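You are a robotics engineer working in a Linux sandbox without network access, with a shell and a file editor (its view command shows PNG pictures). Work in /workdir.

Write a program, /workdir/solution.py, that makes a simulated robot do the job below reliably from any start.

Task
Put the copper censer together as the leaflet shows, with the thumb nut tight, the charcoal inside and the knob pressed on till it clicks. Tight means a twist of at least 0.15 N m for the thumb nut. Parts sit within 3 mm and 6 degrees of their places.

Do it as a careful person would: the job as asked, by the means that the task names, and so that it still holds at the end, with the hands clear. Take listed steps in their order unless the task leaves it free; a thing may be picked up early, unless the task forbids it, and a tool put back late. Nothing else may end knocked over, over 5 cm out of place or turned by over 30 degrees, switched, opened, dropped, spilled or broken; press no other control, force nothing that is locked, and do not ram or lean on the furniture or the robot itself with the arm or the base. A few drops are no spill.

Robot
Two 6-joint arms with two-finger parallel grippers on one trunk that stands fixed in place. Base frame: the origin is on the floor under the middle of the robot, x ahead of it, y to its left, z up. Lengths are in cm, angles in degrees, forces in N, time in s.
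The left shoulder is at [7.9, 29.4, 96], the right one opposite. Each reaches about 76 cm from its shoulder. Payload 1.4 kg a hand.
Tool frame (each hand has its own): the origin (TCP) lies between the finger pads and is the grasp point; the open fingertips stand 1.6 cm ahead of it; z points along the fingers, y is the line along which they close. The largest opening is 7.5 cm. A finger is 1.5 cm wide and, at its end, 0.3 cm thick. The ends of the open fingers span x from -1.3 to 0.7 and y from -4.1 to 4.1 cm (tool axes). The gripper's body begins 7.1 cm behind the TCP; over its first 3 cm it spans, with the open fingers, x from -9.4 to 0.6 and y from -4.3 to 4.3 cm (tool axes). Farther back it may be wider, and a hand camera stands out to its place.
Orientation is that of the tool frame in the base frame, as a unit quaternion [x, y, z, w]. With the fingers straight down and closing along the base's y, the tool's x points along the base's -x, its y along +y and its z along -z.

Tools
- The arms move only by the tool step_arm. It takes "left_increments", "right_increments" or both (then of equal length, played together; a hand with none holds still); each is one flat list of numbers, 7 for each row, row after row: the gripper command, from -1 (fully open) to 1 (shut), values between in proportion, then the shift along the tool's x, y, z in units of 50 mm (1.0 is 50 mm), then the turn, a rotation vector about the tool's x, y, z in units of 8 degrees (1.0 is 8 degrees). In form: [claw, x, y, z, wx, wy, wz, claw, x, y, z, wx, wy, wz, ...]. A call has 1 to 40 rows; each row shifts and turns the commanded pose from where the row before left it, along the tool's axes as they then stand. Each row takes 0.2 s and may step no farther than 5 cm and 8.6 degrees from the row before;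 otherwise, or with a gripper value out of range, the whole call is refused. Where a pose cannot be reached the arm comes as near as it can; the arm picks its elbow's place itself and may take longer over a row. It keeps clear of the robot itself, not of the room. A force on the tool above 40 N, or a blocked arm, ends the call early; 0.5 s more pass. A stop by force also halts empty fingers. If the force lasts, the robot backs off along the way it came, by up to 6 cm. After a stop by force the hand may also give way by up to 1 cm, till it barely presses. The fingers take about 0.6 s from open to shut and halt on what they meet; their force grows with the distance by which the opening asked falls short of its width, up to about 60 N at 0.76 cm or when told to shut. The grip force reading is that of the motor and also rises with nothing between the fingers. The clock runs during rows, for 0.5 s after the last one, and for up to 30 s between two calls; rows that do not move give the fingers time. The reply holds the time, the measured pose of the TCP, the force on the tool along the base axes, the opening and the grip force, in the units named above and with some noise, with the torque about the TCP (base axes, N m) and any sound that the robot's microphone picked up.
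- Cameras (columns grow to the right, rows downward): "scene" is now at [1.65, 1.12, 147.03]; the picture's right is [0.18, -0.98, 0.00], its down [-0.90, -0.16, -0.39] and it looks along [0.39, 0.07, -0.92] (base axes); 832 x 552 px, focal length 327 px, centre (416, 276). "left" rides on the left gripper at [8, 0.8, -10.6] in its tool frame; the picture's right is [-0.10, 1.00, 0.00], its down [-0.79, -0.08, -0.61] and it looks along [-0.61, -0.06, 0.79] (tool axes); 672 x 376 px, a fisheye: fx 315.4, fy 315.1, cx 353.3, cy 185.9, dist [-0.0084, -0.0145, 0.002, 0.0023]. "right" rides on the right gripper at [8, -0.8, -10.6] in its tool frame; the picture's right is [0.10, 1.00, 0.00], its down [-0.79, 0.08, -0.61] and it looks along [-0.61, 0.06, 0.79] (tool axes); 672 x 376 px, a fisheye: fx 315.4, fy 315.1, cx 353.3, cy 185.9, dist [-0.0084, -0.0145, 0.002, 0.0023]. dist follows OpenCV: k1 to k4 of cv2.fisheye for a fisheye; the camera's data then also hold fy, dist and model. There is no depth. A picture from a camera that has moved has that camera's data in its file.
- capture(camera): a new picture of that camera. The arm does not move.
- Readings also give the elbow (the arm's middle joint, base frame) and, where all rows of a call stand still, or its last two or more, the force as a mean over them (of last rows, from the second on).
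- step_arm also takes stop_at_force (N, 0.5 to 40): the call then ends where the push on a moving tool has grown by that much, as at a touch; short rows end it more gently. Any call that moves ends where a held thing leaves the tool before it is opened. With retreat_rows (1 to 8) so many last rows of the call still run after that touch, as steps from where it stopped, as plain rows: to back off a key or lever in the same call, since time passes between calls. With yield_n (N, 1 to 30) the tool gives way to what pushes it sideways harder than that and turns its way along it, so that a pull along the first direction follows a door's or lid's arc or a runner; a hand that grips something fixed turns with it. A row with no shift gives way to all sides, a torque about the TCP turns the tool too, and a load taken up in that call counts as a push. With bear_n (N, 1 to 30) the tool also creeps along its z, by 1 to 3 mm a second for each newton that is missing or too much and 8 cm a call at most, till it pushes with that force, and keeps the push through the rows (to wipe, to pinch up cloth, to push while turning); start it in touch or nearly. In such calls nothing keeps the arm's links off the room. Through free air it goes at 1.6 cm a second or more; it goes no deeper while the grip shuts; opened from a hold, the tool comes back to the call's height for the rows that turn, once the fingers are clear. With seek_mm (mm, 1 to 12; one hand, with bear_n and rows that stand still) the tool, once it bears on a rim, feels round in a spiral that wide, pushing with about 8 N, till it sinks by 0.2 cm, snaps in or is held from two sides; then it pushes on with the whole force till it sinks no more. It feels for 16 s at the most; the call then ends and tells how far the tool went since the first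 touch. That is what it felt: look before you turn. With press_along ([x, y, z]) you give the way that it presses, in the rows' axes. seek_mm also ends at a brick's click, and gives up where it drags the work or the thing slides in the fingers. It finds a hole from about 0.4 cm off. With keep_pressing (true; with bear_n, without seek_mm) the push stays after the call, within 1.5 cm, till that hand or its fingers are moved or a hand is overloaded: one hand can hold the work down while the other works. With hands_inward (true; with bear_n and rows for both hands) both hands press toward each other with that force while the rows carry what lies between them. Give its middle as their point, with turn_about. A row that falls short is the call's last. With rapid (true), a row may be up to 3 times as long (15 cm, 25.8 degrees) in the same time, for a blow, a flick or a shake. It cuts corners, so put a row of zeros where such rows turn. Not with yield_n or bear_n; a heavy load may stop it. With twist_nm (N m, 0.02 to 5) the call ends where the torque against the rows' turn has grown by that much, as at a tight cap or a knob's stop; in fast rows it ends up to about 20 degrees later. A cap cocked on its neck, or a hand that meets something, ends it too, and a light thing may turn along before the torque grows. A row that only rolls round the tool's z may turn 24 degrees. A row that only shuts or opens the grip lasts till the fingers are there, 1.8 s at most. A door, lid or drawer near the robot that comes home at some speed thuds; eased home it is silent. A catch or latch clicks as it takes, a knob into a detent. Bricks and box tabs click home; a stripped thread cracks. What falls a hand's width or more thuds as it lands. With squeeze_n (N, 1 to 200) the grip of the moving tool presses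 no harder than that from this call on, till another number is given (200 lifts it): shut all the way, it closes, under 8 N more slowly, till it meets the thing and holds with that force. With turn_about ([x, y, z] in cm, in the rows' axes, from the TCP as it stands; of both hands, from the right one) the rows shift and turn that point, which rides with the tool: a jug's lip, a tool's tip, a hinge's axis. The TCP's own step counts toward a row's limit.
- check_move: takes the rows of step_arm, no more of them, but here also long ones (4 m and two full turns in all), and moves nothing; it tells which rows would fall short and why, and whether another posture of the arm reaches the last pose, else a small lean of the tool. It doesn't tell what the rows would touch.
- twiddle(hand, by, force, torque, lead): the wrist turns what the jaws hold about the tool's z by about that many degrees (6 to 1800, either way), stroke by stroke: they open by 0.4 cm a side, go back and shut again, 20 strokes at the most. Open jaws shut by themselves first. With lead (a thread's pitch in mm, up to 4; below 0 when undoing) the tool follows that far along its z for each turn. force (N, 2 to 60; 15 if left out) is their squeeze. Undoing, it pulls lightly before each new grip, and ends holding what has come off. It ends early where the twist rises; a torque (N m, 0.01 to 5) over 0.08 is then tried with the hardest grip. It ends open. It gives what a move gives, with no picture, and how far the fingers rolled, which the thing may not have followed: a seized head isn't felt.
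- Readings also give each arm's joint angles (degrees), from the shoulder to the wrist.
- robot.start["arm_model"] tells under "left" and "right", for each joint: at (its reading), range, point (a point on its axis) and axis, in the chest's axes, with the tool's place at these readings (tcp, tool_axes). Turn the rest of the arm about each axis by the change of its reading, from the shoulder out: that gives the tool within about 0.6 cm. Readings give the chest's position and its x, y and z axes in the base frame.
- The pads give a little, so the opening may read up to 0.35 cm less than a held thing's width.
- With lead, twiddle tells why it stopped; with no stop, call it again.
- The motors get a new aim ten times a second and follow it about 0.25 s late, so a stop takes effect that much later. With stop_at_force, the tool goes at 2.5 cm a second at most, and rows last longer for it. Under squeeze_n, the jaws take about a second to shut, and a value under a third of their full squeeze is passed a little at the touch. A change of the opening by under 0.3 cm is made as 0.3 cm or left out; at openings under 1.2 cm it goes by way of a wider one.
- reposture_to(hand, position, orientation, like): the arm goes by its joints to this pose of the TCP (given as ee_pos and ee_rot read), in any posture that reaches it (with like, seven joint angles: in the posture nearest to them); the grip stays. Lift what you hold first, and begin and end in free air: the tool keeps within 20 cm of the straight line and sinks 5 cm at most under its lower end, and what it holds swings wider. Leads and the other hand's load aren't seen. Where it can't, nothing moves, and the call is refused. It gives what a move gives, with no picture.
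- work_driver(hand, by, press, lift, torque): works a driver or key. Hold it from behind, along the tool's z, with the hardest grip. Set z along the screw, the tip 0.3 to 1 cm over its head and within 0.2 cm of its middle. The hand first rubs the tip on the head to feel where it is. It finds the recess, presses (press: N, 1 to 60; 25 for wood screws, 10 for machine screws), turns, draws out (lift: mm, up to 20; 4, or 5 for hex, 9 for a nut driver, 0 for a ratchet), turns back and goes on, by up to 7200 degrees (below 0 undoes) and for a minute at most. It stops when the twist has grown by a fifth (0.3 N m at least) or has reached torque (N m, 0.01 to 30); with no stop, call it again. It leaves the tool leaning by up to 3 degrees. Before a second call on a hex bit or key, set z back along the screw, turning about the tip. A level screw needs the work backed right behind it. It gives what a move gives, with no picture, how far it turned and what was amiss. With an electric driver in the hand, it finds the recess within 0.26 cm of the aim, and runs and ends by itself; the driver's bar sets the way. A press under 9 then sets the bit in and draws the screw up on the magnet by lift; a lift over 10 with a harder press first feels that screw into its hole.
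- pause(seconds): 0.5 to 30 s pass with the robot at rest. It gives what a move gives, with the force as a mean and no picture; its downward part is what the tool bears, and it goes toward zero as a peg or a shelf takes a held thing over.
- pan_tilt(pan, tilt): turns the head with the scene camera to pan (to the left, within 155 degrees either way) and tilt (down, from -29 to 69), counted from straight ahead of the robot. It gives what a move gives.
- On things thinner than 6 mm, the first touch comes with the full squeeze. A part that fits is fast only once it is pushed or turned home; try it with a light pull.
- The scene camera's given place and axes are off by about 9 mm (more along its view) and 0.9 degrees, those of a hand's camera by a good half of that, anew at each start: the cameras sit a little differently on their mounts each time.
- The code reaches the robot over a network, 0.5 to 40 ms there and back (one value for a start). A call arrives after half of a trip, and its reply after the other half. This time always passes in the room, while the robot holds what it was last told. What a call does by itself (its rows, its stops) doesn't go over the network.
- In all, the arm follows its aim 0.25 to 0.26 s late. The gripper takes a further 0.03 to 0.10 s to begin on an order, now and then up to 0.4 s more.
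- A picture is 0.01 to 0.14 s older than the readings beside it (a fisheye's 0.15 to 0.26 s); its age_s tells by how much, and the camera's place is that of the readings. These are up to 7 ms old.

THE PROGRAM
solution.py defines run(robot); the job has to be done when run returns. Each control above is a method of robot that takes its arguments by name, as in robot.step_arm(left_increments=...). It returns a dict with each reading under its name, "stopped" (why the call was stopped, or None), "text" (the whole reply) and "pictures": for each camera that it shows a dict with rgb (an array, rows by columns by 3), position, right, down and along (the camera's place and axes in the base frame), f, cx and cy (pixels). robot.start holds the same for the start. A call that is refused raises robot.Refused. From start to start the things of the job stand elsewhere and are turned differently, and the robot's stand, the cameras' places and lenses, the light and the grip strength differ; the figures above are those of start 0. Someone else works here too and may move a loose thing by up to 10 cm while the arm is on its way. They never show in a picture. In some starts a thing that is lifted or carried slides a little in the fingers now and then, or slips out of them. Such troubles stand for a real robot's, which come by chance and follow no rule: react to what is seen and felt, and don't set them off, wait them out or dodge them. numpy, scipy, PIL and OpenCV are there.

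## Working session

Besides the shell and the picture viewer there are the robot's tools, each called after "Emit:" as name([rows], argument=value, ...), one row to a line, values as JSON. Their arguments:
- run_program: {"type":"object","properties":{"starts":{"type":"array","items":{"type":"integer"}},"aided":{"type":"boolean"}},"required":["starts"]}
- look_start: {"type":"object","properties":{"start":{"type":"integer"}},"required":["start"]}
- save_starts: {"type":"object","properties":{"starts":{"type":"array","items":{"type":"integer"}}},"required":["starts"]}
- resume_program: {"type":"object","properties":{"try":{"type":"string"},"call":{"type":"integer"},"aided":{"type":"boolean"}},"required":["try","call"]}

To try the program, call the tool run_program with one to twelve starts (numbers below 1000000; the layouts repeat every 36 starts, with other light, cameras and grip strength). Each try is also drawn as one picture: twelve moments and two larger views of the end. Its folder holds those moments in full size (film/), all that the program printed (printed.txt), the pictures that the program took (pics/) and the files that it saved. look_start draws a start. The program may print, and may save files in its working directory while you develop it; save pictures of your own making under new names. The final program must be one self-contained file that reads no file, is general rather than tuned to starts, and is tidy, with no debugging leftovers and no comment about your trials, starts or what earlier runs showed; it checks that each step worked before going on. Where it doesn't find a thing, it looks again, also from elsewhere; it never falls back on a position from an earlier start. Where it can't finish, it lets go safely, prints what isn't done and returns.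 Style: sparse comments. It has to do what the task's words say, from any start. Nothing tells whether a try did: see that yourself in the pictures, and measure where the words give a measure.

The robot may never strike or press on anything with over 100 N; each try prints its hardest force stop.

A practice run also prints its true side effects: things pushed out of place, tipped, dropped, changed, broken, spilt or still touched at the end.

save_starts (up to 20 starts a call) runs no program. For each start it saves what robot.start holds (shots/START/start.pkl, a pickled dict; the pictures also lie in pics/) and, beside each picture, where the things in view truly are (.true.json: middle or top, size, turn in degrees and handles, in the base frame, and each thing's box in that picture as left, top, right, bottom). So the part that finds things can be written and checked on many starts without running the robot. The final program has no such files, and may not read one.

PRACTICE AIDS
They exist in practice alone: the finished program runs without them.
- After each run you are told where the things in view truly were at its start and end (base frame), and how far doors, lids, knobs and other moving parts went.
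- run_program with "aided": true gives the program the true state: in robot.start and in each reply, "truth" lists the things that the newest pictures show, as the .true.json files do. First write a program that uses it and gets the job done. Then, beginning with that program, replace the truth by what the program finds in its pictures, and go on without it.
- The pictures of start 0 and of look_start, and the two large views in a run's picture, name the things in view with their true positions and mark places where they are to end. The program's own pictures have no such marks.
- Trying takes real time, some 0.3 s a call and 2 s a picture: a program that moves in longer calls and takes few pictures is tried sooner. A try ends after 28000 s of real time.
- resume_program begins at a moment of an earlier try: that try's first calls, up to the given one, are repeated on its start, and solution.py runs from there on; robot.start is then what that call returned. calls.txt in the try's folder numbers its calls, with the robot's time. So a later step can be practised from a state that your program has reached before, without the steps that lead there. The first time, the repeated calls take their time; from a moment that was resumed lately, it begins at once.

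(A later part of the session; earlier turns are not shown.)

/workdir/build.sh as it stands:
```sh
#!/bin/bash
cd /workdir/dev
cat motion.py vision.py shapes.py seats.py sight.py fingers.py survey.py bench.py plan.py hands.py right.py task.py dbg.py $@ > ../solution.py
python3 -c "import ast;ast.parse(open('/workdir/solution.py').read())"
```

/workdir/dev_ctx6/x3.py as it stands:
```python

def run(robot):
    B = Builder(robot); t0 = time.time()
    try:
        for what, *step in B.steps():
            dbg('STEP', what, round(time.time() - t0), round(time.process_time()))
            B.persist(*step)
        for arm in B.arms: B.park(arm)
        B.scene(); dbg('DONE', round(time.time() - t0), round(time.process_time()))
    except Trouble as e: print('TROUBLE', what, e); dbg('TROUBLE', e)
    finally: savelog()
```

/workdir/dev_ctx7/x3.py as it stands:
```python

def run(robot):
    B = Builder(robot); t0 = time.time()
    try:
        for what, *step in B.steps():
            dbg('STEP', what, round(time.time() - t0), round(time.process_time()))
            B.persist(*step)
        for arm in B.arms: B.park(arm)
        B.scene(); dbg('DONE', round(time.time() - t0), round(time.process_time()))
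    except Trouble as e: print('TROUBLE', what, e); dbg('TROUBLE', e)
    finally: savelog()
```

```bash
cd /workdir && cat dev/task.py dev/main.py dev/x3.py dev/dbg.py
```

```text
class Builder(Righter):
    """Puts the censer together."""

    def seat(self, name):
        return np.r_[self.parts['foot'].at[:2], TABLE + SEATS[name]]

    def make_room(self, site):
        """Bring the foot to the site, and move each part that the censer would bar."""
        for _ in range(8):
            moves = self.clearing_moves(site)[1]
            if not moves:
                break
            self.shift_part(*moves[0])
            if moves[0][0].name == 'foot':
                site = self.seat('foot')

    def place_foot(self):
        self.check_table()
        site = self.choose_site()
        dbg('site', site)
        self.make_room(site)
        if np.linalg.norm(site - self.seat('foot')) > 2:
            raise Trouble('the foot is not where both hands can work on it')

    def fetch(self, name):
        """Take a part up for the censer, if need be by way of a place on the table; the hand leans more only if it must."""
        part, self.leeway = self.parts[name], 0
        self.check_table()
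        self.make_room(self.seat('foot'))
        for _ in range(8):
            route = self.next_move(part, self.seat('foot'), self.others(part))
            if route and route.end[2] > TABLE + 1:
                part.route = route
                self.pick(part, route)
                return
            move = (part, route) if route else self.leeway and self.unblocking_move(part, self.seat('foot'))
            if move:
                self.shift_part(*move)
            else:
                self.leeway = min(self.leeway + 5, 12)
        raise Trouble(f'there is no way to bring the {NAMES[name]} to the censer')

    def hover(self, arm, base, z, yaw):
        """Hold the part a little above the level z, over the axis of the part `base`."""
        top = max(part.top() for part in self.groups()[0])
        if np.linalg.norm((arm.held().at - base.at)[:2]) > 1.2 or arm.held().at[2] < z:
            self.travel(arm, *self.holding_pose(arm, np.r_[base.at[:2], max(z + 4.0, top + 2.0)], yaw))
            self.sight(arm, base)
        for _ in range(3):
            arm.go(*self.within_reach(arm, *self.holding_pose(arm, np.r_[base.at[:2], z + 1.5], yaw)), step=0.6)
            self.sight(arm, base)
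            miss = arm.held().at - np.r_[base.at[:2], z + 1.5]
            dbg('   over', miss)
            if abs(miss[2]) < 0.7 and np.linalg.norm(miss[:2]) < 0.7:
                break

    def touch_down(self, arm, base, z, offset):
        arm.nudge(arm.hold.at, np.r_[base.at[:2] + offset, z], 0.06, 4)
        arm.dip(arm.hold.at, z - 0.7)

    def back_off(self, arm, base, z, yaw):
        arm.dip(arm.hold.at, z + 1.2)
        self.sight(arm, base)
        p, R = self.within_reach(arm, *self.holding_pose(arm, np.r_[base.at[:2], z + 1.5], yaw))
        if np.linalg.norm(turn_of(R @ arm.R.T)) > np.radians(3):
            arm.go(p, R)
            self.sight(arm, base)

    def peck(self, arm, base, z, yaw, test):
        """Set the held part down at the level z, each time where it most likely goes in, till the test says so."""
        steps = np.arange(-20, 21) * 0.025
        grid = np.stack(np.meshgrid(steps, steps), -1)
        ways = attitude(arm.heading(base.at), 0)[:2, :2]
        odds = np.exp(-0.5 * ((grid @ ways / (0.2, 0.11)) ** 2).sum(-1))
        self.hover(arm, base, z, yaw)
        for _ in range(14):
            offset = grid.reshape(-1, 2)[cv2.GaussianBlur(odds, (0, 0), 3).argmax()]
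            self.touch_down(arm, base, z, offset)
            tried = (arm.held().at - base.at)[:2]
            dbg('   peck', offset @ ways, '->', tried @ ways, round(arm.held().at[2] - z, 2))
            if test(arm, base, z):
                return
            odds *= 1 - 0.85 * np.exp(-(np.linalg.norm(grid - tried, axis=-1) / 0.13) ** 4)
            self.back_off(arm, base, z, yaw)
        raise Trouble(f'the {NAMES[arm.load.name]} does not go on')

    def miss(self, arm, base, z):
        """Look how far the held part is from the level z on the axis of `base`: sideways and upward."""
        self.sight(arm, base)
        miss = arm.held().at - np.r_[base.at[:2], z]
        dbg('   MISS', miss, tell(arm.load.name, base.name))
        return np.linalg.norm(miss[:2]), miss[2]

    def sunk(self, arm, base, z):
        """Tell whether the held part has gone in below the level z; a stir helps it off a chamfer."""
        depth = DEPTHS.get(arm.load.name, 0.4)
        if arm.held().at[2] > z - 0.4:
            arm.stir(1.0, 1.8)
            dbg('   stirred', arm.held().at - np.r_[base.at[:2], z])
        if arm.held().at[2] > z - depth:
            return False
        aside, above = self.miss(arm, base, z)
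        return above < -depth and aside < (0.6 if above < -0.4 else 0.25)

    def caught(self, arm, base, z):
        """Turn the nut on the rod's tip; a light pull then tells whether the thread has taken it."""
        arm.stir(1.0, 1.8)
        arm.follow(arm.orbit(arm.held().at, STROKE, arm.p, arm.R, -0.15), False)
        return self.held_back(arm)

    def held_back(self, arm):
        level = arm.held().at[2]
        arm.dip(arm.hold.at, level + 1.0)
        dbg('   pull', level - TABLE - ROD, arm.held().at[2] - level)
        return arm.held().at[2] < level + 0.55

    def offset_seen(self, arm, part):
        """How far a part on the censer is from its place and how much it tilts; None where the picture is unclear."""
        self.sight(arm, self.parts['foot'], part if part.shape.mark else None)
        part.at = self.seat(part.name)
        seen, share = fit_body(arm.view, part, self.others(part), (0.5, 0.5, 0.02) if part.shape.mark else 0.3,
                               0.2 if part.shape.mark else 4, (10, 6, 4, 3, 2, 2))
        dbg('   share', share, seen.at - part.at)
        if part.shape.mark:
            seen = seen if part.name == 'pan' and share > 0.35 else part
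            shift, contrast = find_mark(arm.view, seen)
            dbg('   mark', shift, contrast)
            return (seen.at + shift - part.at, 0.0) if contrast > 0.6 else None
        return (seen.at - part.at, np.degrees(np.linalg.norm(seen.up[:2]))) if share > 0.35 else None

    def sits(self, arm, part, slack=0.0):
        """Look at a part on the censer, if need be also from lower down, and tell whether it is in its place."""
        part.at, views = self.seat(part.name), []
        for again in (False, True):
            if again:
                p = np.r_[part.at[:2], max(part.top() + 4.5, arm.p[2])] + 3 * attitude(arm.yaw(), 0)[:, 0]
                arm.go(*self.within_reach(arm, p, attitude(arm.yaw(), max(arm.route.lean + 5, 28))))
            view = self.offset_seen(arm, part)
            dbg('   SITS', part.name, view, tell(part.name, 'bowl' if SEATS[part.name] > 8 else 'foot'))
            if view:
                views.append(view)
                shift, tilt = (np.mean(v, 0) for v in zip(*views))
                miss = max(np.linalg.norm(shift), np.linalg.norm((part.at + shift - self.support(part).at)[:2]))
                if part.name in THREADED or miss < SLACK[part.name] + slack and tilt < 4.5:
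                    part.at = part.at + shift * bool(part.shape.mark)
                    return True
        if not views:
            part.fitted, part.lost = False, True
            raise Trouble(f'the {NAMES[part.name]} is not on the censer')
        part.at = part.at + shift
        return False

    def support(self, part):
        return self.parts[SUPPORTS.get(part.name, 'foot')]

    def leave(self, part):
        """Count a part as being on the censer; the nut is at the top of its thread."""
        part.at, part.up = self.seat(part.name), UP
        part.fitted, part.lost, part.missed = True, False, False
        if part.name == 'nut':
            part.at[2] = TABLE + ROD - 0.22

    def release(self, arm):
        part = arm.load
        self.leave(part)
        self.let_go(arm, GRIPS[part.name].release)
        self.withdraw(arm, part)

    def resume(self, part):
        """Fetch a part; or, if it is on the censer already, bring the empty hand back over it."""
        if not part.fitted:
            self.fetch(part.name)
            return part.route
        route, arm = part.route, part.route.arm
        arm.claw, arm.route = 1 - 2 * GRIPS[part.name].opening / FULL_OPEN, route
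        p, R = grasp_pose(part.name, part.at, route.end_yaw, route.lean, route.side)
        self.travel(arm, np.r_[p[:2], max(other.top() for other in self.groups()[0]) + 3.5], R)
        return route

    def fit(self, name, insert):
        """Fetch a part, put it on and let go; it is gripped anew for as long as it does not sit right."""
        part = self.parts[name]
        route, meant = self.resume(part), np.zeros(3)
        for attempt in range(5):
            if route.arm.load:
                insert(route.arm, route.end_yaw)
                meant = route.arm.held().at - self.seat(name)
                self.release(route.arm)
            if self.sits(route.arm, part, 0.015 * attempt):
                return
            part.stray = np.clip(0.6 * (part.at - self.seat(name) - meant)[:2], -0.2, 0.2)
            self.pick(part, route._replace(yaw=route.end_yaw))
        raise Trouble(f'the {NAMES[name]} does not sit right')

    def thread(self, arm, yaw):
        name, foot = arm.load.name, self.parts['foot']
        self.peck(arm, foot, TABLE + ROD, yaw, self.sunk)
        arm.grip(0, GRIPS[name].squeeze / 4)
        self.lower(arm, self.seat(name), yaw)
        self.miss(arm, foot, TABLE + SEATS[name])

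    def set_in(self, arm, yaw):
        """Bring the pan or the charcoal to just over its seat; pressing it down would drag it aside."""
        part, bowl = arm.load, self.parts['bowl']
        z, offset = TABLE + SEATS[part.name], np.zeros(2)
        self.hover(arm, bowl, z, yaw)
        for attempt in range(12):
            goal = (self.support(part).at - bowl.at)[:2] / 2 - part.stray
            gap = max(0.25, PAN_RIM + 0.15 - arm.spot(TIP)[2] + arm.held().at[2])
            arm.nudge(arm.hold.at, np.r_[bowl.at[:2] + goal + offset, z + gap], 0.05, 4)
            arm.dip(arm.hold.at, z + gap, 2.5)
            self.sight(arm, bowl)
            miss = arm.held().middle()[:2] - bowl.at[:2] - goal
            above = arm.held().at[2] - z - gap
            dbg('   SET', offset, '->', miss, 'gap', round(gap, 2), round(above, 2), tell(part.name, 'bowl'))
            if -0.15 - (gap == 0.25) < above < 0.35 and np.linalg.norm(miss) < 0.1 + 0.012 * attempt:
                return
            offset = np.clip(offset - 0.4 * miss, -0.3, 0.3)
            if above < 0.7:
                arm.dip(arm.hold.at, z + 1.2)
        raise Trouble(f'the {NAMES[part.name]} does not come to the middle')

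    def cover(self, arm, yaw):
        self.peck(arm, self.parts['bowl'], self.parts['bowl'].top(), yaw, self.sunk)

    def clicked(self):
        return 'snap' in self.link.heard or 'click' in self.link.heard

    def press_home(self, arm):
        """Press the held knob ever harder till it clicks."""
        for force in (10, 16, 16, 22):
            if not self.clicked():
                arm.press(arm.hold.at, force)
                dbg('   press', force, arm.held().at - self.seat('knob'))
            if not self.clicked() and force == 16:
                arm.stir(0.6, 1.2)
        arm.press(arm.hold.at, 10)
        arm.press(arm.hold.at, 1)

    def fit_knob(self):
        """Put the knob on the lid's peg and press; till it clicks, it is gripped anew, which sets it straight."""
        knob, lid = self.parts['knob'], self.parts['lid']
        if knob.fitted and self.clicked():
            return
        route, self.link.heard = self.resume(knob), ''
        arm = route.arm
        if arm.load:
            self.peck(arm, lid, lid.top(), route.end_yaw, self.sunk)
        for _ in range(4):
            if not arm.load:
                self.sits(arm, knob)
                self.grasp(knob, route._replace(yaw=route.end_yaw))
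            self.press_home(arm)
            self.release(arm)
            if self.clicked():
                dbg('KNOB', tell('knob', 'lid'))
                return
        raise Trouble('the knob does not click')

    def start_nut(self):
        nut = self.parts['nut']
        if not nut.fitted:
            self.fetch('nut')
            self.peck(nut.route.arm, self.parts['foot'], TABLE + ROD, nut.route.end_yaw, self.caught)
            self.let_go(nut.route.arm, GRIPS['nut'].release)
            self.leave(nut)

    def stroke(self, arm, angle, force, look):
        """Roll back, grip the nut and turn it by `angle`, pressing down with `force`; gives the twist read at the end."""
        nut, grip = self.parts['nut'], GRIPS['nut']
        pose = grasp_pose('nut', nut.at - UP * 0.1, arm.yaw(), grip.lean, 0)
        arm.follow(arm.orbit(nut.at, STROKE - angle, *pose))
        if look:
            self.sight(arm, nut)
        arm.place(PAD, nut.at + UP * (grip.height - 0.1), 0.25, 0.25)
        miss = arm.spot(PAD) - nut.at
        arm.grip(0, grip.squeeze, 5)
        if abs(arm.width - grip.width) > 0.3:
            raise Trouble('the fingers missed the thumb nut')
        if force:
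            arm.press(PAD, force)
        begun = arm.roll()
        arm.follow(arm.orbit(nut.at, STROKE, arm.p, arm.R, -0.12, 4 if force else 8), False, force)
        twist = self.link.state[arm.name + '_ft_torque'][2]
        nut.at[2] = max(nut.at[2] - PITCH * (arm.roll() - begun) / 360, TABLE + SEATS['nut'])
        dbg('   stroke', force, round(arm.roll() - begun), 'pad', miss, 'twist', twist, 'lag', (arm.aim - arm.q - arm.sag)[5].round(2), tell('nut', 'foot') if look else '')
        arm.press(PAD, 0)
        arm.grip(TURNING_WIDTH, rows=3)
        return twist

    def holds_twist(self, arm, idle):
        """The foot would spin before the nut is tight, so these short strokes press it onto the table."""
        good = 0
        for force in (12, 12, 18, 18):
            twist = self.stroke(arm, 55, force, True) - idle
            good += twist > TIGHT + 0.08
            if good == 2 or twist < 0.08:
                break
        return good == 2

    def tighten(self):
        nut, lean = self.parts['nut'], GRIPS['nut'].lean
        far = {arm: np.linalg.norm(nut.at[:2] - arm.base) for arm in self.arms}
        arm = min(self.arms, key=lambda arm: np.linalg.norm(arm.p - nut.at))
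        if np.linalg.norm(arm.p - nut.at) < 4 and far[arm] > max(45, min(far.values()) + 1.5):
            self.withdraw(arm, nut)
        if np.linalg.norm(arm.p - nut.at) > 3:
            arm = min(far, key=far.get)
            arm.claw = 1 - 2 * TURNING_WIDTH / FULL_OPEN
            self.travel(arm, *grasp_pose('nut', nut.at + UP * 4, arm.heading(nut.at), lean, 0))
            self.sight(arm, nut)
            arm.go(*grasp_pose('nut', nut.at, arm.heading(nut.at), lean, 0), step=0.7)
        for stroke in range(22):
            near = nut.at[2] < TABLE + SEATS['nut'] + 0.2
            twist = self.stroke(arm, 2 * STROKE, 0, near or stroke % 2 == 0)
            idle = np.median(self.twists or [0.08])
            if not near:
                self.twists.append(twist)
            if (twist > idle + 0.06 or nut.at[2] == TABLE + SEATS['nut']) and self.holds_twist(arm, idle):
                nut.at = self.seat('nut')
                self.withdraw(arm, nut)
                dbg('TIGHT', tell('nut', 'foot'))
                return
        raise Trouble('the thumb nut does not get tight')

    def engaged(self, arm):
        """Tell whether the held part is on the rod or has clicked, so that it must not be carried off."""
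        name, (*aside, above) = arm.load.name, arm.held().at - self.seat('foot')
        if np.hypot(*aside) > 1:
            return False
        if name == 'nut':
            return above < ROD + 0.3 and self.held_back(arm)
        return self.clicked() if name == 'knob' else name in THREADED and above < ROD - 0.5

    def free_hands(self):
        for arm in self.arms:
            if not arm.load:
                arm.press(PAD, 0)
                arm.grip(np.clip(arm.width + 1.2, 2.5, FULL_OPEN), rows=4)
            elif self.engaged(arm):
                self.release(arm)

    def recover(self):
        """Free the hands, look for everything anew and stand up what has fallen."""
        self.free_hands()
        missing = self.survey()
        for part in missing:
            if part.route and np.linalg.norm((part.at - self.seat('foot'))[:2]) < 4 and not self.parts['foot'].lost:
                self.leave(part)
        require([part for part in missing if part.lost])
        for arm in self.arms:
            if arm.load:
                arm.load.fallen = arm.load.name in LIES
                self.put_aside(arm)
        for part in self.standing():
            if part.fallen:
                self.set_upright(part)

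    def persist(self, step, *arguments):
        for self.retries in range(ATTEMPTS):
            try:
                if self.retries:
                    self.recover()
                return step(*arguments)
            except Trouble as trouble:
                dbg('RETRY', trouble)
                if self.retries == ATTEMPTS - 1:
                    raise

    def set_down(self, arm):
        """Put the held part on a free place; failing that, lower it where it is till it rests, and open."""
        try:
            if arm.load:
                self.put_aside(arm)
        except Trouble:
            if arm.load:
                arm.dip(PAD, TABLE)
                self.let_go(arm, 0.6)

    def stand_back(self, finished):
        """End with empty hands, clear of everything."""
        moves = [] if finished else [(self.free_hands,)]
        moves += [(self.set_down, arm) for arm in self.arms] + [(self.park, arm) for arm in self.arms]
        for move, *arguments in moves:
            try:
                move(*arguments)
            except Trouble as trouble:
                print(f'While standing back: {trouble}.')

    def steps(self):
        return [('find the parts', self.get_bearings),
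                ('stand the foot within reach', self.place_foot),
                ('put the stem on the rod', self.fit, 'stem', self.thread),
                ('put the ash dish on the rod', self.fit, 'dish', self.thread),
                ('put the bowl on the rod', self.fit, 'bowl', self.thread),
                ('start the thumb nut', self.start_nut),
                ('tighten the thumb nut', self.tighten),
                ('stand the fire pan in the bowl', self.fit, 'pan', self.set_in),
                ('lay the charcoal on the pan', self.fit, 'disc', self.set_in),
                ('put the lid on', self.fit, 'lid', self.cover),
                ('press the knob on', self.fit_knob)]


def run(robot):
    builder = Builder(robot)
    left = builder.steps()
    try:
        while left:
            dbg('STEP', left[0][0], round(time.process_time()))
            builder.persist(*left[0][1:])
            left.pop(0)
    except Trouble as trouble:
        dbg('TROUBLE', trouble)
        print(f'Stopped: {trouble}.')
    builder.stand_back(finished=not left)
    print('Not done: ' + '; '.join(step[0] for step in left) + '.' if left else 'The censer is put together.')
    dbg('DONE', round(time.process_time()))
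    savelog()

_run = run
def run(robot):
    try: _run(robot)
    finally: savelog()

import pickle, time
np.set_printoptions(precision=2, suppress=True, linewidth=200)
LOG = []
TRUTH = {}
_call = Link.call
def _logged(self, control, **k):
    r = _call(self, control, **k)
    LOG.append(dict(n=len(LOG)+1, control=control, args=k, reply={a: b for a, b in r.items() if a != 'pictures'},
                    arms={a.name: dict(q=a.q.copy(), aim=a.aim.copy(), p=a.p.copy(), R=a.R.copy(), w=a.width, sag=a.sag.copy()) for a in self.arms}))
    extra = {a: b for a, b in r.items() if a not in self.robot.start and a not in ('taken', 'truth', 'pictures', 'text', 'stopped') and 'allow a turn' not in a and 'mean force' not in a and a != 'stops so far' and not a.startswith('stopped in')}
    if r.get('stopped') or extra: dbg('  !', control, r.get('stopped'), extra)
    if r.get('truth'):
        TRUTH.clear(); TRUTH.update(truth(r))
    return r
Link.call = _logged
def savelog(): pickle.dump(LOG, open('log.pkl', 'wb'))
def truth(r): return {t['name'].split()[-1]: t for t in r['truth']}
_F = open('dbg.txt', 'w')
def dbg(*a): print(len(LOG), *a, file=_F, flush=True)
def true_at(n): t = TRUTH[n]; return np.r_[t['centre'][:2], t['foot_top_z'][0]]
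def dbg_look(bench, arm, cam, seen):
    bodies = list(seen) + ([arm.held()] if arm.load else [])
    LOG[-1]['look'] = dict(at=cam.at, R=cam.R, grey=arm.grey, p=arm.p, Rt=arm.R, w=arm.width, load=arm.load and arm.load.name,
        bodies={q.name: (q.at.copy(), q.up.copy()) for q in bench.standing()}, held=arm.load and (arm.held().at, arm.held().up), seen=[q.name for q in seen])
    msg = ''
    if arm.load and arm.load.name in TRUTH:
        n = arm.load.name; b = arm.held(); t = TRUTH[n]
        e = b.point(b.shape.height/2) - t['centre']
        msg = f"held {n} at {b.at} up {np.degrees(b.up[:2])} tilt {np.degrees(np.arccos(min(b.up[2],1))):.1f}/{t['tilt']} err {e}"
        if n != 'foot' and 'foot' in TRUTH: msg += f" rel-foot est {b.at[:2]-bench.parts['foot'].at[:2]} err {e[:2]-(bench.parts['foot'].at-true_at('foot'))[:2]}"
    dbg('LOOK', arm.name, 'p', arm.p, 'shift', arm.shift, 'twist', np.degrees(arm.twist), ' '.join(f"{q.name}{(q.at-true_at(q.name))[:2]}" if q.name in TRUTH else q.name for q in seen), msg)
    im = (255*(cam.rgb/255)**.75).astype(np.uint8); im = cv2.resize(im, None, fx=2, fy=2, interpolation=cv2.INTER_CUBIC)
    allb = bench.standing() + bodies[len(seen):]
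    for b in allb:
        if unit(b.at-cam.at) @ cam.R[:, 2] < .4: continue
        col = (255, 0, 255) if b not in bench.standing() else (0, 255, 255) if b in seen else (255, 0, 0)
        for u in b.outline(cam, [o for o in allb if o is not b], 4)[1]:
            cv2.circle(im, tuple(int(v*16) for v in u*2+.5), 14, col, -1, cv2.LINE_AA, 4)
    cv2.imwrite(f'look{len(LOG):03d}.jpg', im[::-1, ::-1, ::-1], [cv2.IMWRITE_JPEG_QUALITY, 88])
def tell(n, base):
    if n not in TRUTH or base not in TRUTH: return ''
    t, b = TRUTH[n], TRUTH[base]
    return f"TRUE {n} off {np.subtract(t['centre'][:2], b['centre'][:2]).round(2)} z {t['centre'][2] - SHAPES[n].height / 2 - TABLE - SEATS[n]:.2f} tilt {t['tilt']} rel {(t['yaw'] - b['yaw']) % 360:.0f} base yaw {b['yaw']:.0f}"
```

```bash
cd /workdir && cat dev/hands.py dev/right.py
```

```text
def require(missing):
    if missing:
        raise Trouble('cannot find the ' + ', the '.join(NAMES[part.name] for part in missing))


class Handler(Planner):
    """Takes parts up and puts them down."""

    def find(self, cam, groups):
        """Search a picture for lost groups of parts; gives those that it does not show."""
        for group in groups:
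            base = group[0]
            fallen = self.bounds is not None and base.name in LIES
            ways = [group] if base.fitted else [[resting(base.shape, base.at, *lie)] for lie in (lies(base) if fallen else [(0, 0)])]
            score, at, way = max(((*find_on_table(cam, way, self.standing()), way) for way in ways), key=lambda f: f[0])
            if at is not None:
                shift = at - way[0].at
                for part, body in zip(group, way):
                    part.at, part.up, part.doubt = body.at + shift, body.up, 2.0 if self.bounds is None else 1.0
                    part.lost, part.missed, part.fallen = False, False, fallen
                dbg('found', base.name, round(score, 2), at, round(base.tilt()), (base.middle() - TRUTH[base.name]['centre'])[:2] if base.name in TRUTH else '')
        return [group for group in groups if group[0].lost]

    def survey(self):
        """Park both arms and find the parts in the scene picture; the hands look for what that does not show.

        Gives the parts that are not to be found."""
        for arm in self.arms:
            self.park(arm)
        cam = self.scene()
        for group in self.groups():
            score = search(cam, group, 1.2, [part for part in self.standing() if part not in group])[0]
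            dbg('   still', group[0].name, score)
            for part in group:
                part.lost = group[0].missed or (score is not None and score < 0.4)
        lost = [part for part in self.parts.values() if part.lost and all(arm.load is not part for arm in self.arms)]
        groups = self.find(cam, grouped(lost))
        if groups:
            groups = self.find(self.scene(50), groups)
        if self.bounds is None and self.standing():
            self.bounds = find_bounds(cam, self.standing())
        for aside in (14, 30, 0) if self.bounds else ():
            for arm in self.arms:
                if groups and not arm.load:
                    self.overlook(arm, aside)
                    groups = self.find(arm.view, groups)
        return [group[0] for group in groups]

    def overlook(self, arm, aside):
        """Look over the table with a hand's camera."""
        middle = np.array([self.bounds[0] + 15, np.mean(self.bounds[1]), TABLE])
        top = max(part.top() for part in self.parts.values())
        p = np.array([min(middle[0] - 8, 40), middle[1] * 0.5 + arm.side * aside, max(TABLE + 19, top + 8)])
        self.travel(arm, p, attitude(arm.heading(middle), 16))
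        self.look(arm)

    def get_bearings(self):
        """Find the parts, then look with each hand's camera, which also shows how far the scene camera is off."""
        require(self.survey())
        sighted = {part: part.at.copy() for part in self.standing() if part.doubt > 1}
        for arm in self.arms:
            self.overlook(arm, 9)
        shift = np.median([part.at - at for part, at in sighted.items()] or [np.zeros(3)], 0)
        front, span, leaflet = self.bounds
        self.bounds = (front + shift[0], np.add(span, shift[1]), np.add(leaflet, shift[[0, 1, 1]]))
        self.scene_shift = self.scene_shift + shift
        dbg('bounds', self.bounds, shift)

    def park(self, arm):
        p = np.array([20.0, arm.side * 50, 100])
        if np.linalg.norm(arm.p - p) > 5:
            if self.bounds is None:
                arm.follow(arm.sweep(arm.ik(p, attitude(arm.heading(p), 15))))
            else:
                self.travel(arm, p, attitude(arm.heading(p), 15), 4.0)

    def within_reach(self, arm, p, R):
        """The pose, leaning further out where the arm would not reach it otherwise."""
        out, across, _ = attitude(arm.heading(p), 0).T * [[-1], [1], [1]]
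        more = max(least_lean(arm, p) - np.degrees(np.arcsin(R[:, 2] @ out)), 0)
        if arm.ik(p, R, arm.q, spare=1) is not None:
            return p, R
        for extra in np.arange(more, more + 25, 4):
            if arm.ik(p, turn(-np.radians(extra) * across) @ R, spare=1) is not None:
                return p, turn(-np.radians(extra) * across) @ R
        return p, R

    def travel(self, arm, p, R, step=2.5):
        """Go to a pose by the lowest way that is clear."""
        for other in self.arms:
            if other is not arm and np.linalg.norm(p[:2] - [20, arm.side * 50]) > 5:
                self.park(other)
        balls = hand_balls(max(arm.width, FULL_OPEN * (1 - arm.claw) / 2), arm.hold)
        (p, R), best = self.within_reach(arm, p, R), None
        for z in np.arange(min(arm.p[2], p[2]), max(TABLE + 33, p[2] + 1), 2.0):
            start, end = (np.r_[at[:2], max(z, at[2])] for at in (arm.p, p))
            rise = arm.way(*self.within_reach(arm, start, arm.R), 2.0) if start[2] > arm.p[2] + 0.1 else [arm.q]
            over = arm.ik(*self.within_reach(arm, end, R))
            if rise is None or over is None:
                continue
            across = arm.sweep(over, step, rise[-1])
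            sink = arm.way(p, R, 1.5, over) if end[2] > p[2] + 0.1 else []
            if sink is None:
                continue
            ps, Rs = (np.array(v) for v in zip(*map(arm.fk, arm.sweep(over, 1.0, rise[-1]))))
            gaps = np.minimum(room(ps, Rs, balls, self.standing(), self.bounds[2]),
                              (ps[:, 2:] + Rs[:, 2] @ balls[:, :3].T - balls[:, 3]).min(1) - TABLE)
            margin = np.min(gaps - np.clip(0.6 + 0.3 * np.linalg.norm(ps - p, axis=1), 0, 2.5))
            if not best or margin > best[0]:
                best = (margin, rise + across + sink)
            if margin > 0:
                break
        if not best or best[0] < -2.5:
            raise Trouble(f'the {arm.name} arm has no clear way to {np.round(p)}')
        dbg('travel', arm.name, p, 'z', z, 'margin', round(best[0], 1), len(best[1]))
        arm.follow(best[1])
        dbg('   at', arm.p - p, np.degrees(turn_of(arm.R @ R.T)), 'sag', arm.sag)

    def rise(self, arm, z):
        p, R = self.within_reach(arm, np.r_[arm.p[:2], z], arm.R)
        for _ in range(5):
            arm.go(p, R, step=1.0)
            dbg('   lift', arm.p - p, arm.sag)
            if arm.p[2] > z - 0.7:
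                break

    def sight(self, arm, part, ignored=None):
        if part not in self.look(arm, part, ignored):
            next(group for group in self.groups() if part in group)[0].missed = True
            raise Trouble(f'the {NAMES[part.name]} is not where it was')
        if not part.fitted:
            self.check_table()

    def check_table(self):
        for part in self.standing():
            if part.missed:
                raise Trouble(f'the {NAMES[part.name]} is not where it was')

    def grasp(self, part, route):
        arm, grip = route.arm, GRIPS[part.name]

        def pose(above):
            p, R = taking_pose(part, route.yaw, route.lean, route.side)
            return p + above * unit(UP - R[2, 1] * R[:, 1]), R

        dbg('PICK', part.name, route[2:], arm.name)
        p, R = pose(0)
        clear = part.top() - (p + R @ PAD)[2] + 0.8
        arm.claw = 1 - 2 * (grip.width + 1.2 if part.at[2] > TABLE + 5 else grip.opening) / FULL_OPEN
        self.travel(arm, *pose(clear + 3.5))
        self.sight(arm, part)
        for _ in range(4):
            if not part.fallen and arm.ik(*pose(0), spare=2.3) is None:
                route = route._replace(lean=route.lean + 1.5)
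                dbg('   leaning', route.lean)
        arm.go(*self.within_reach(arm, *pose(clear + 0.5 + max(abs(R[2, 0]) - 0.45, 0) * 3)), step=0.9)
        self.sight(arm, part)
        arm.go(*pose(0.1), step=0.7)
        self.sight(arm, part)
        p, R = pose(0)
        dbg('   miss', arm.p - p)
        if np.linalg.norm((arm.p - p)[:2]) > 0.7:
            arm.go(p, R, step=0.5)
        arm.place(PAD, p + R @ PAD, 0.15, 0.22)
        dbg('   miss', arm.p - p)
        if np.linalg.norm(arm.spot(PAD) - p - R @ PAD) > 0.75:
            raise Trouble(f'the fingers do not get round the {NAMES[part.name]}')
        arm.grip(0, grip.squeeze, 6)
        dbg('   width', arm.width, 'moved', arm.p - p)
        if abs(arm.width - grip.width) > 0.3:
            raise Trouble(f'the fingers missed the {NAMES[part.name]}')
        part.lost, part.fitted = True, part.name == 'foot'
        arm.load, arm.hold, arm.route = part, part.moved(arm.R.T, -arm.R.T @ arm.p), route
        arm.hold_seen = False
        arm.bear(grip.weight)
        if not route.side:
            arm.hold.at[1] -= arm.hold.point(grip.height)[1]

    def pick(self, part, route):
        arm = route.arm
        self.grasp(part, route)
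        self.rise(arm, arm.p[2] + 2.0)
        meant = arm.hold.middle()
        self.look(arm)
        if np.linalg.norm(arm.hold.middle() - meant) > 1.1:
            raise Trouble(f'the {NAMES[part.name]} is badly held')

    def holding_pose(self, arm, at, yaw):
        """The tool's pose that has the held part at `at`: upright, or tipped as its route says."""
        Q = tipping(yaw, arm.route.tilt)
        R = Q @ attitude(yaw, arm.route.lean, -RIM_SLOPE * arm.route.side)
        askew = np.cross(R @ arm.hold.up, Q @ UP)
        R = turn(askew / max(np.linalg.norm(askew) / 0.06, 1) if arm.route.tilt else askew) @ R
        return at - R @ arm.hold.at, R

    def let_go(self, arm, gap):
        """Let the support take the weight, then open by `gap` on either side."""
        part = arm.load
        arm.bear(0)
        arm.press(PAD, 0)
        part.at[:2], part.doubt, part.lost = arm.held().at[:2], 0.5, False
        arm.load = arm.hold = None
        arm.grip(min(arm.width + 2 * gap, FULL_OPEN), rows=4)

    def withdraw(self, arm, part):
        """Rise from a part; at first by the shoulder alone, so that the fingers do not stray sideways."""
        top = max(other.top() for other in self.standing()
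                  if np.linalg.norm((other.at - part.at)[:2]) < 1)
        arm.dip(PAD, min(arm.spot(PAD)[2] + 1.6, part.top() + 1.0))
        self.rise(arm, max(top + 3.2, arm.p[2] + 1.0))

    def lower(self, arm, at, yaw, step=0.6, pushes=4):
        """Lower the held part till it rests at `at`; gives how far it stays above that."""
        arm.go(*self.holding_pose(arm, at - UP * 0.15, yaw), step=step, free=False)
        for _ in range(pushes):
            dbg('   lower', arm.held().at - at)
            if arm.held().at[2] < at[2] + 0.05:
                break
            arm.push(-0.4 * UP)
        return arm.held().at[2] - at[2]

    def shift_part(self, part, route):
        self.pick(part, route)
        self.put_down(route.arm, route.end, route.end_yaw)

    def put_down(self, arm, spot, yaw):
        part = arm.load
        goal = resting(part.shape, spot, yaw, arm.route.tilt)
        self.travel(arm, *self.holding_pose(arm, goal.at + UP * 2.0, yaw))
        self.look(arm)
        self.lower(arm, goal.at, yaw)
        self.look(arm)
        part.at, part.up, part.fallen = goal.at, goal.up, part.fallen or arm.route.tilt != 0
        self.let_go(arm, 0.6)
        self.withdraw(arm, part)
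        if not part.fallen:
            self.sight(arm, part)

    def put_aside(self, arm):
        place = self.free_place(arm, arm.load, [arm.route.lean + arm.route.tilt], arm.route.side)
        if not place:
            raise Trouble(f'there is no room for the {NAMES[arm.load.name]}')
        self.put_down(arm, *place)


LEANS = (-38, 46)
STAGES = {0: (0, 15), 90: (100, 6), 180: (200, 6)}


def best_stage(lean):
    """For a grasp at this lean to a part's axis: the cost and the tilt of the best way to put the part down."""
    options = [(np.inf, 0)]
    for rest, (cost, tolerance) in STAGES.items():
        for off in range(-tolerance, tolerance + 1, 3):
            options += [(cost + 25 * (off / tolerance) ** 2 + 0.01 * (lean + tilt - 4) ** 2, tilt)
                        for tilt in (off + rest, off - rest) if LEANS[0] <= lean + tilt <= LEANS[1]]
    return min(options)


def fit_lies(cam, part, others):
    """Fit each way in which the part can rest to a picture; gives scores and bodies, the best first."""
    fits = []
    for yaw, tilt in lies(part):
        body = resting(part.shape, part.middle(), yaw, tilt)
        score, shift = search(cam, [body], 3.5, others, (0.93, 1.0, 1.07))
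        if score and score > 0.25:
            body = resting(part.shape, on_level(cam, body.middle() + shift, body.middle()[2]), yaw, tilt)
            seen, share = fit_body(cam, body, others, (0.5, 0.5, 0.3), (1, 1, 15), (12, 10, 8, 6, 4, 3, 2, 2))
            score = share * (1 + 0.3 * inner_edges(cam, seen) + 0.03 * seen.up[:2] @ part.up[:2])
            fits.append((score, resting(part.shape, on_level(cam, seen.middle(), body.middle()[2]), seen.heading(), tilt)))
    return sorted(fits, key=lambda fit: -fit[0])


class Righter(Handler):
    """Stands fallen parts up again. The hand leans too little for more than a quarter turn at a time."""

    def lies_seen(self, arm, part):
        self.look(arm, ignored=part)
        fits = fit_lies(arm.view, part, self.others(part))
        dbg('   LIES', part.name, ' '.join(f'{s:.2f}:{b.tilt():.0f}/{b.heading():.0f}' for s, b in fits[:5]), TRUTH.get(part.name, {}).get('tilt'))
        return fits

    def inspect(self, part):
        """Look from near by how a fallen part lies."""
        arm = min(self.arms, key=lambda arm: np.linalg.norm(part.at[:2] - arm.base) - 15 * (np.linalg.norm(arm.p - part.at) < 12))
        twists = np.roll([0, 25, -25], self.retries // 2)
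        poses = [self.within_reach(arm, np.r_[part.middle()[:2], part.top() + above], attitude(arm.heading(part.at) + twist, 16))
                 for above in (5, 8, 12, 18) for twist in twists]
        clear = [pose for pose in poses if room(*pose, hand_balls(FULL_OPEN), self.standing(), self.bounds[2]) > 1.5]
        arm.claw = -1.0
        self.travel(arm, *(clear or poses[::-1])[0])
        fits = self.lies_seen(arm, part)
        if not fits or fits[0][0] < 0.45:
            part.missed = True
            raise Trouble(f'the {NAMES[part.name]} is not where it was')
        part.at, part.up, part.doubt, part.missed = fits[0][1].at, fits[0][1].up, 0.5, False

    def turning_grasps(self, part, others):
        """The clear grasps of a tipped part, each with its cost and with the tilt at which it is to be put down."""
        balls, grasps = hand_balls(GRIPS[part.name].opening), []
        for side in (1, -1) if part.name == 'bowl' else (0,):
            for lean in range(10, 41, 6) if side else range(-178, 180, 4):
                cost, tilt = best_stage(lean)
                for yaw in range(0, 360, 15):
                    p, R = taking_pose(part, yaw, lean, side)
                    pitch, bank = np.degrees(np.arcsin(-R[2, :2].clip(-1, 1)))
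                    if R[2, 2] < -0.6 and LEANS[0] - 0.5 < pitch < LEANS[1] + 0.5 and abs(bank) < (40 if side else 16):
                        gap = room(p + UP * [[0], [5]], R, balls, others, self.bounds[2]).min()
                        if gap > 0.3:
                            strain = 0.01 * (pitch - 4) ** 2 + (0.02 if side else 0.1) * bank ** 2 + 20 * max(1.5 - gap, 0)
                            grasps.append((cost + strain, lean, side, yaw, tilt))
        return grasps

    def turning_route(self, part):
        """The move that brings a tipped part nearest to upright, or at least to where it can be turned; or None."""
        ways = [part]
        if part.name in REVERSIBLE:
            ways.append(Part(part.name, part.point(part.shape.height)))
            ways[1].up = -part.up
        grasps = [(*grasp, way.at, way.up) for way in ways for grasp in self.turning_grasps(way, self.others(part))]
        places = {}
        for cost, lean, side, yaw, tilt, part.at, part.up in sorted(grasps, key=lambda grasp: grasp[0]):
            leans = (lean + tilt,) if abs(tilt) < 45 else LEANS
            for arm in sorted(self.arms, key=lambda arm: np.linalg.norm(part.at[:2] - arm.base)):
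                if places.get((arm, leans, side), True) and arm.reaches(*taking_pose(part, yaw, lean, side), 4.0):
                    place = places[arm, leans, side] = self.free_place(arm, part, leans, side)
                    if place:
                        return Route(cost, arm, lean, side, yaw, place[1], place[0], tilt)
        return None

    def set_upright(self, part):
        for _ in range(6):
            self.inspect(part)
            if part.tilt() < 1:
                part.fallen = False
                return
            route = self.turning_route(part)
            if not route:
                break
            self.shift_part(part, route)
        raise Trouble(f'the {NAMES[part.name]} has fallen over and cannot be stood up')
```

```bash
cd /workdir && ./build.sh main.py x3.py && python3 dev/lint.py | tail -5; cp -r dev dev_ctx8
```

```text
undefined names set()
self attrs undefined set()
unused set()
caught unused locals {'z', 'base'}
unused consts set()
```

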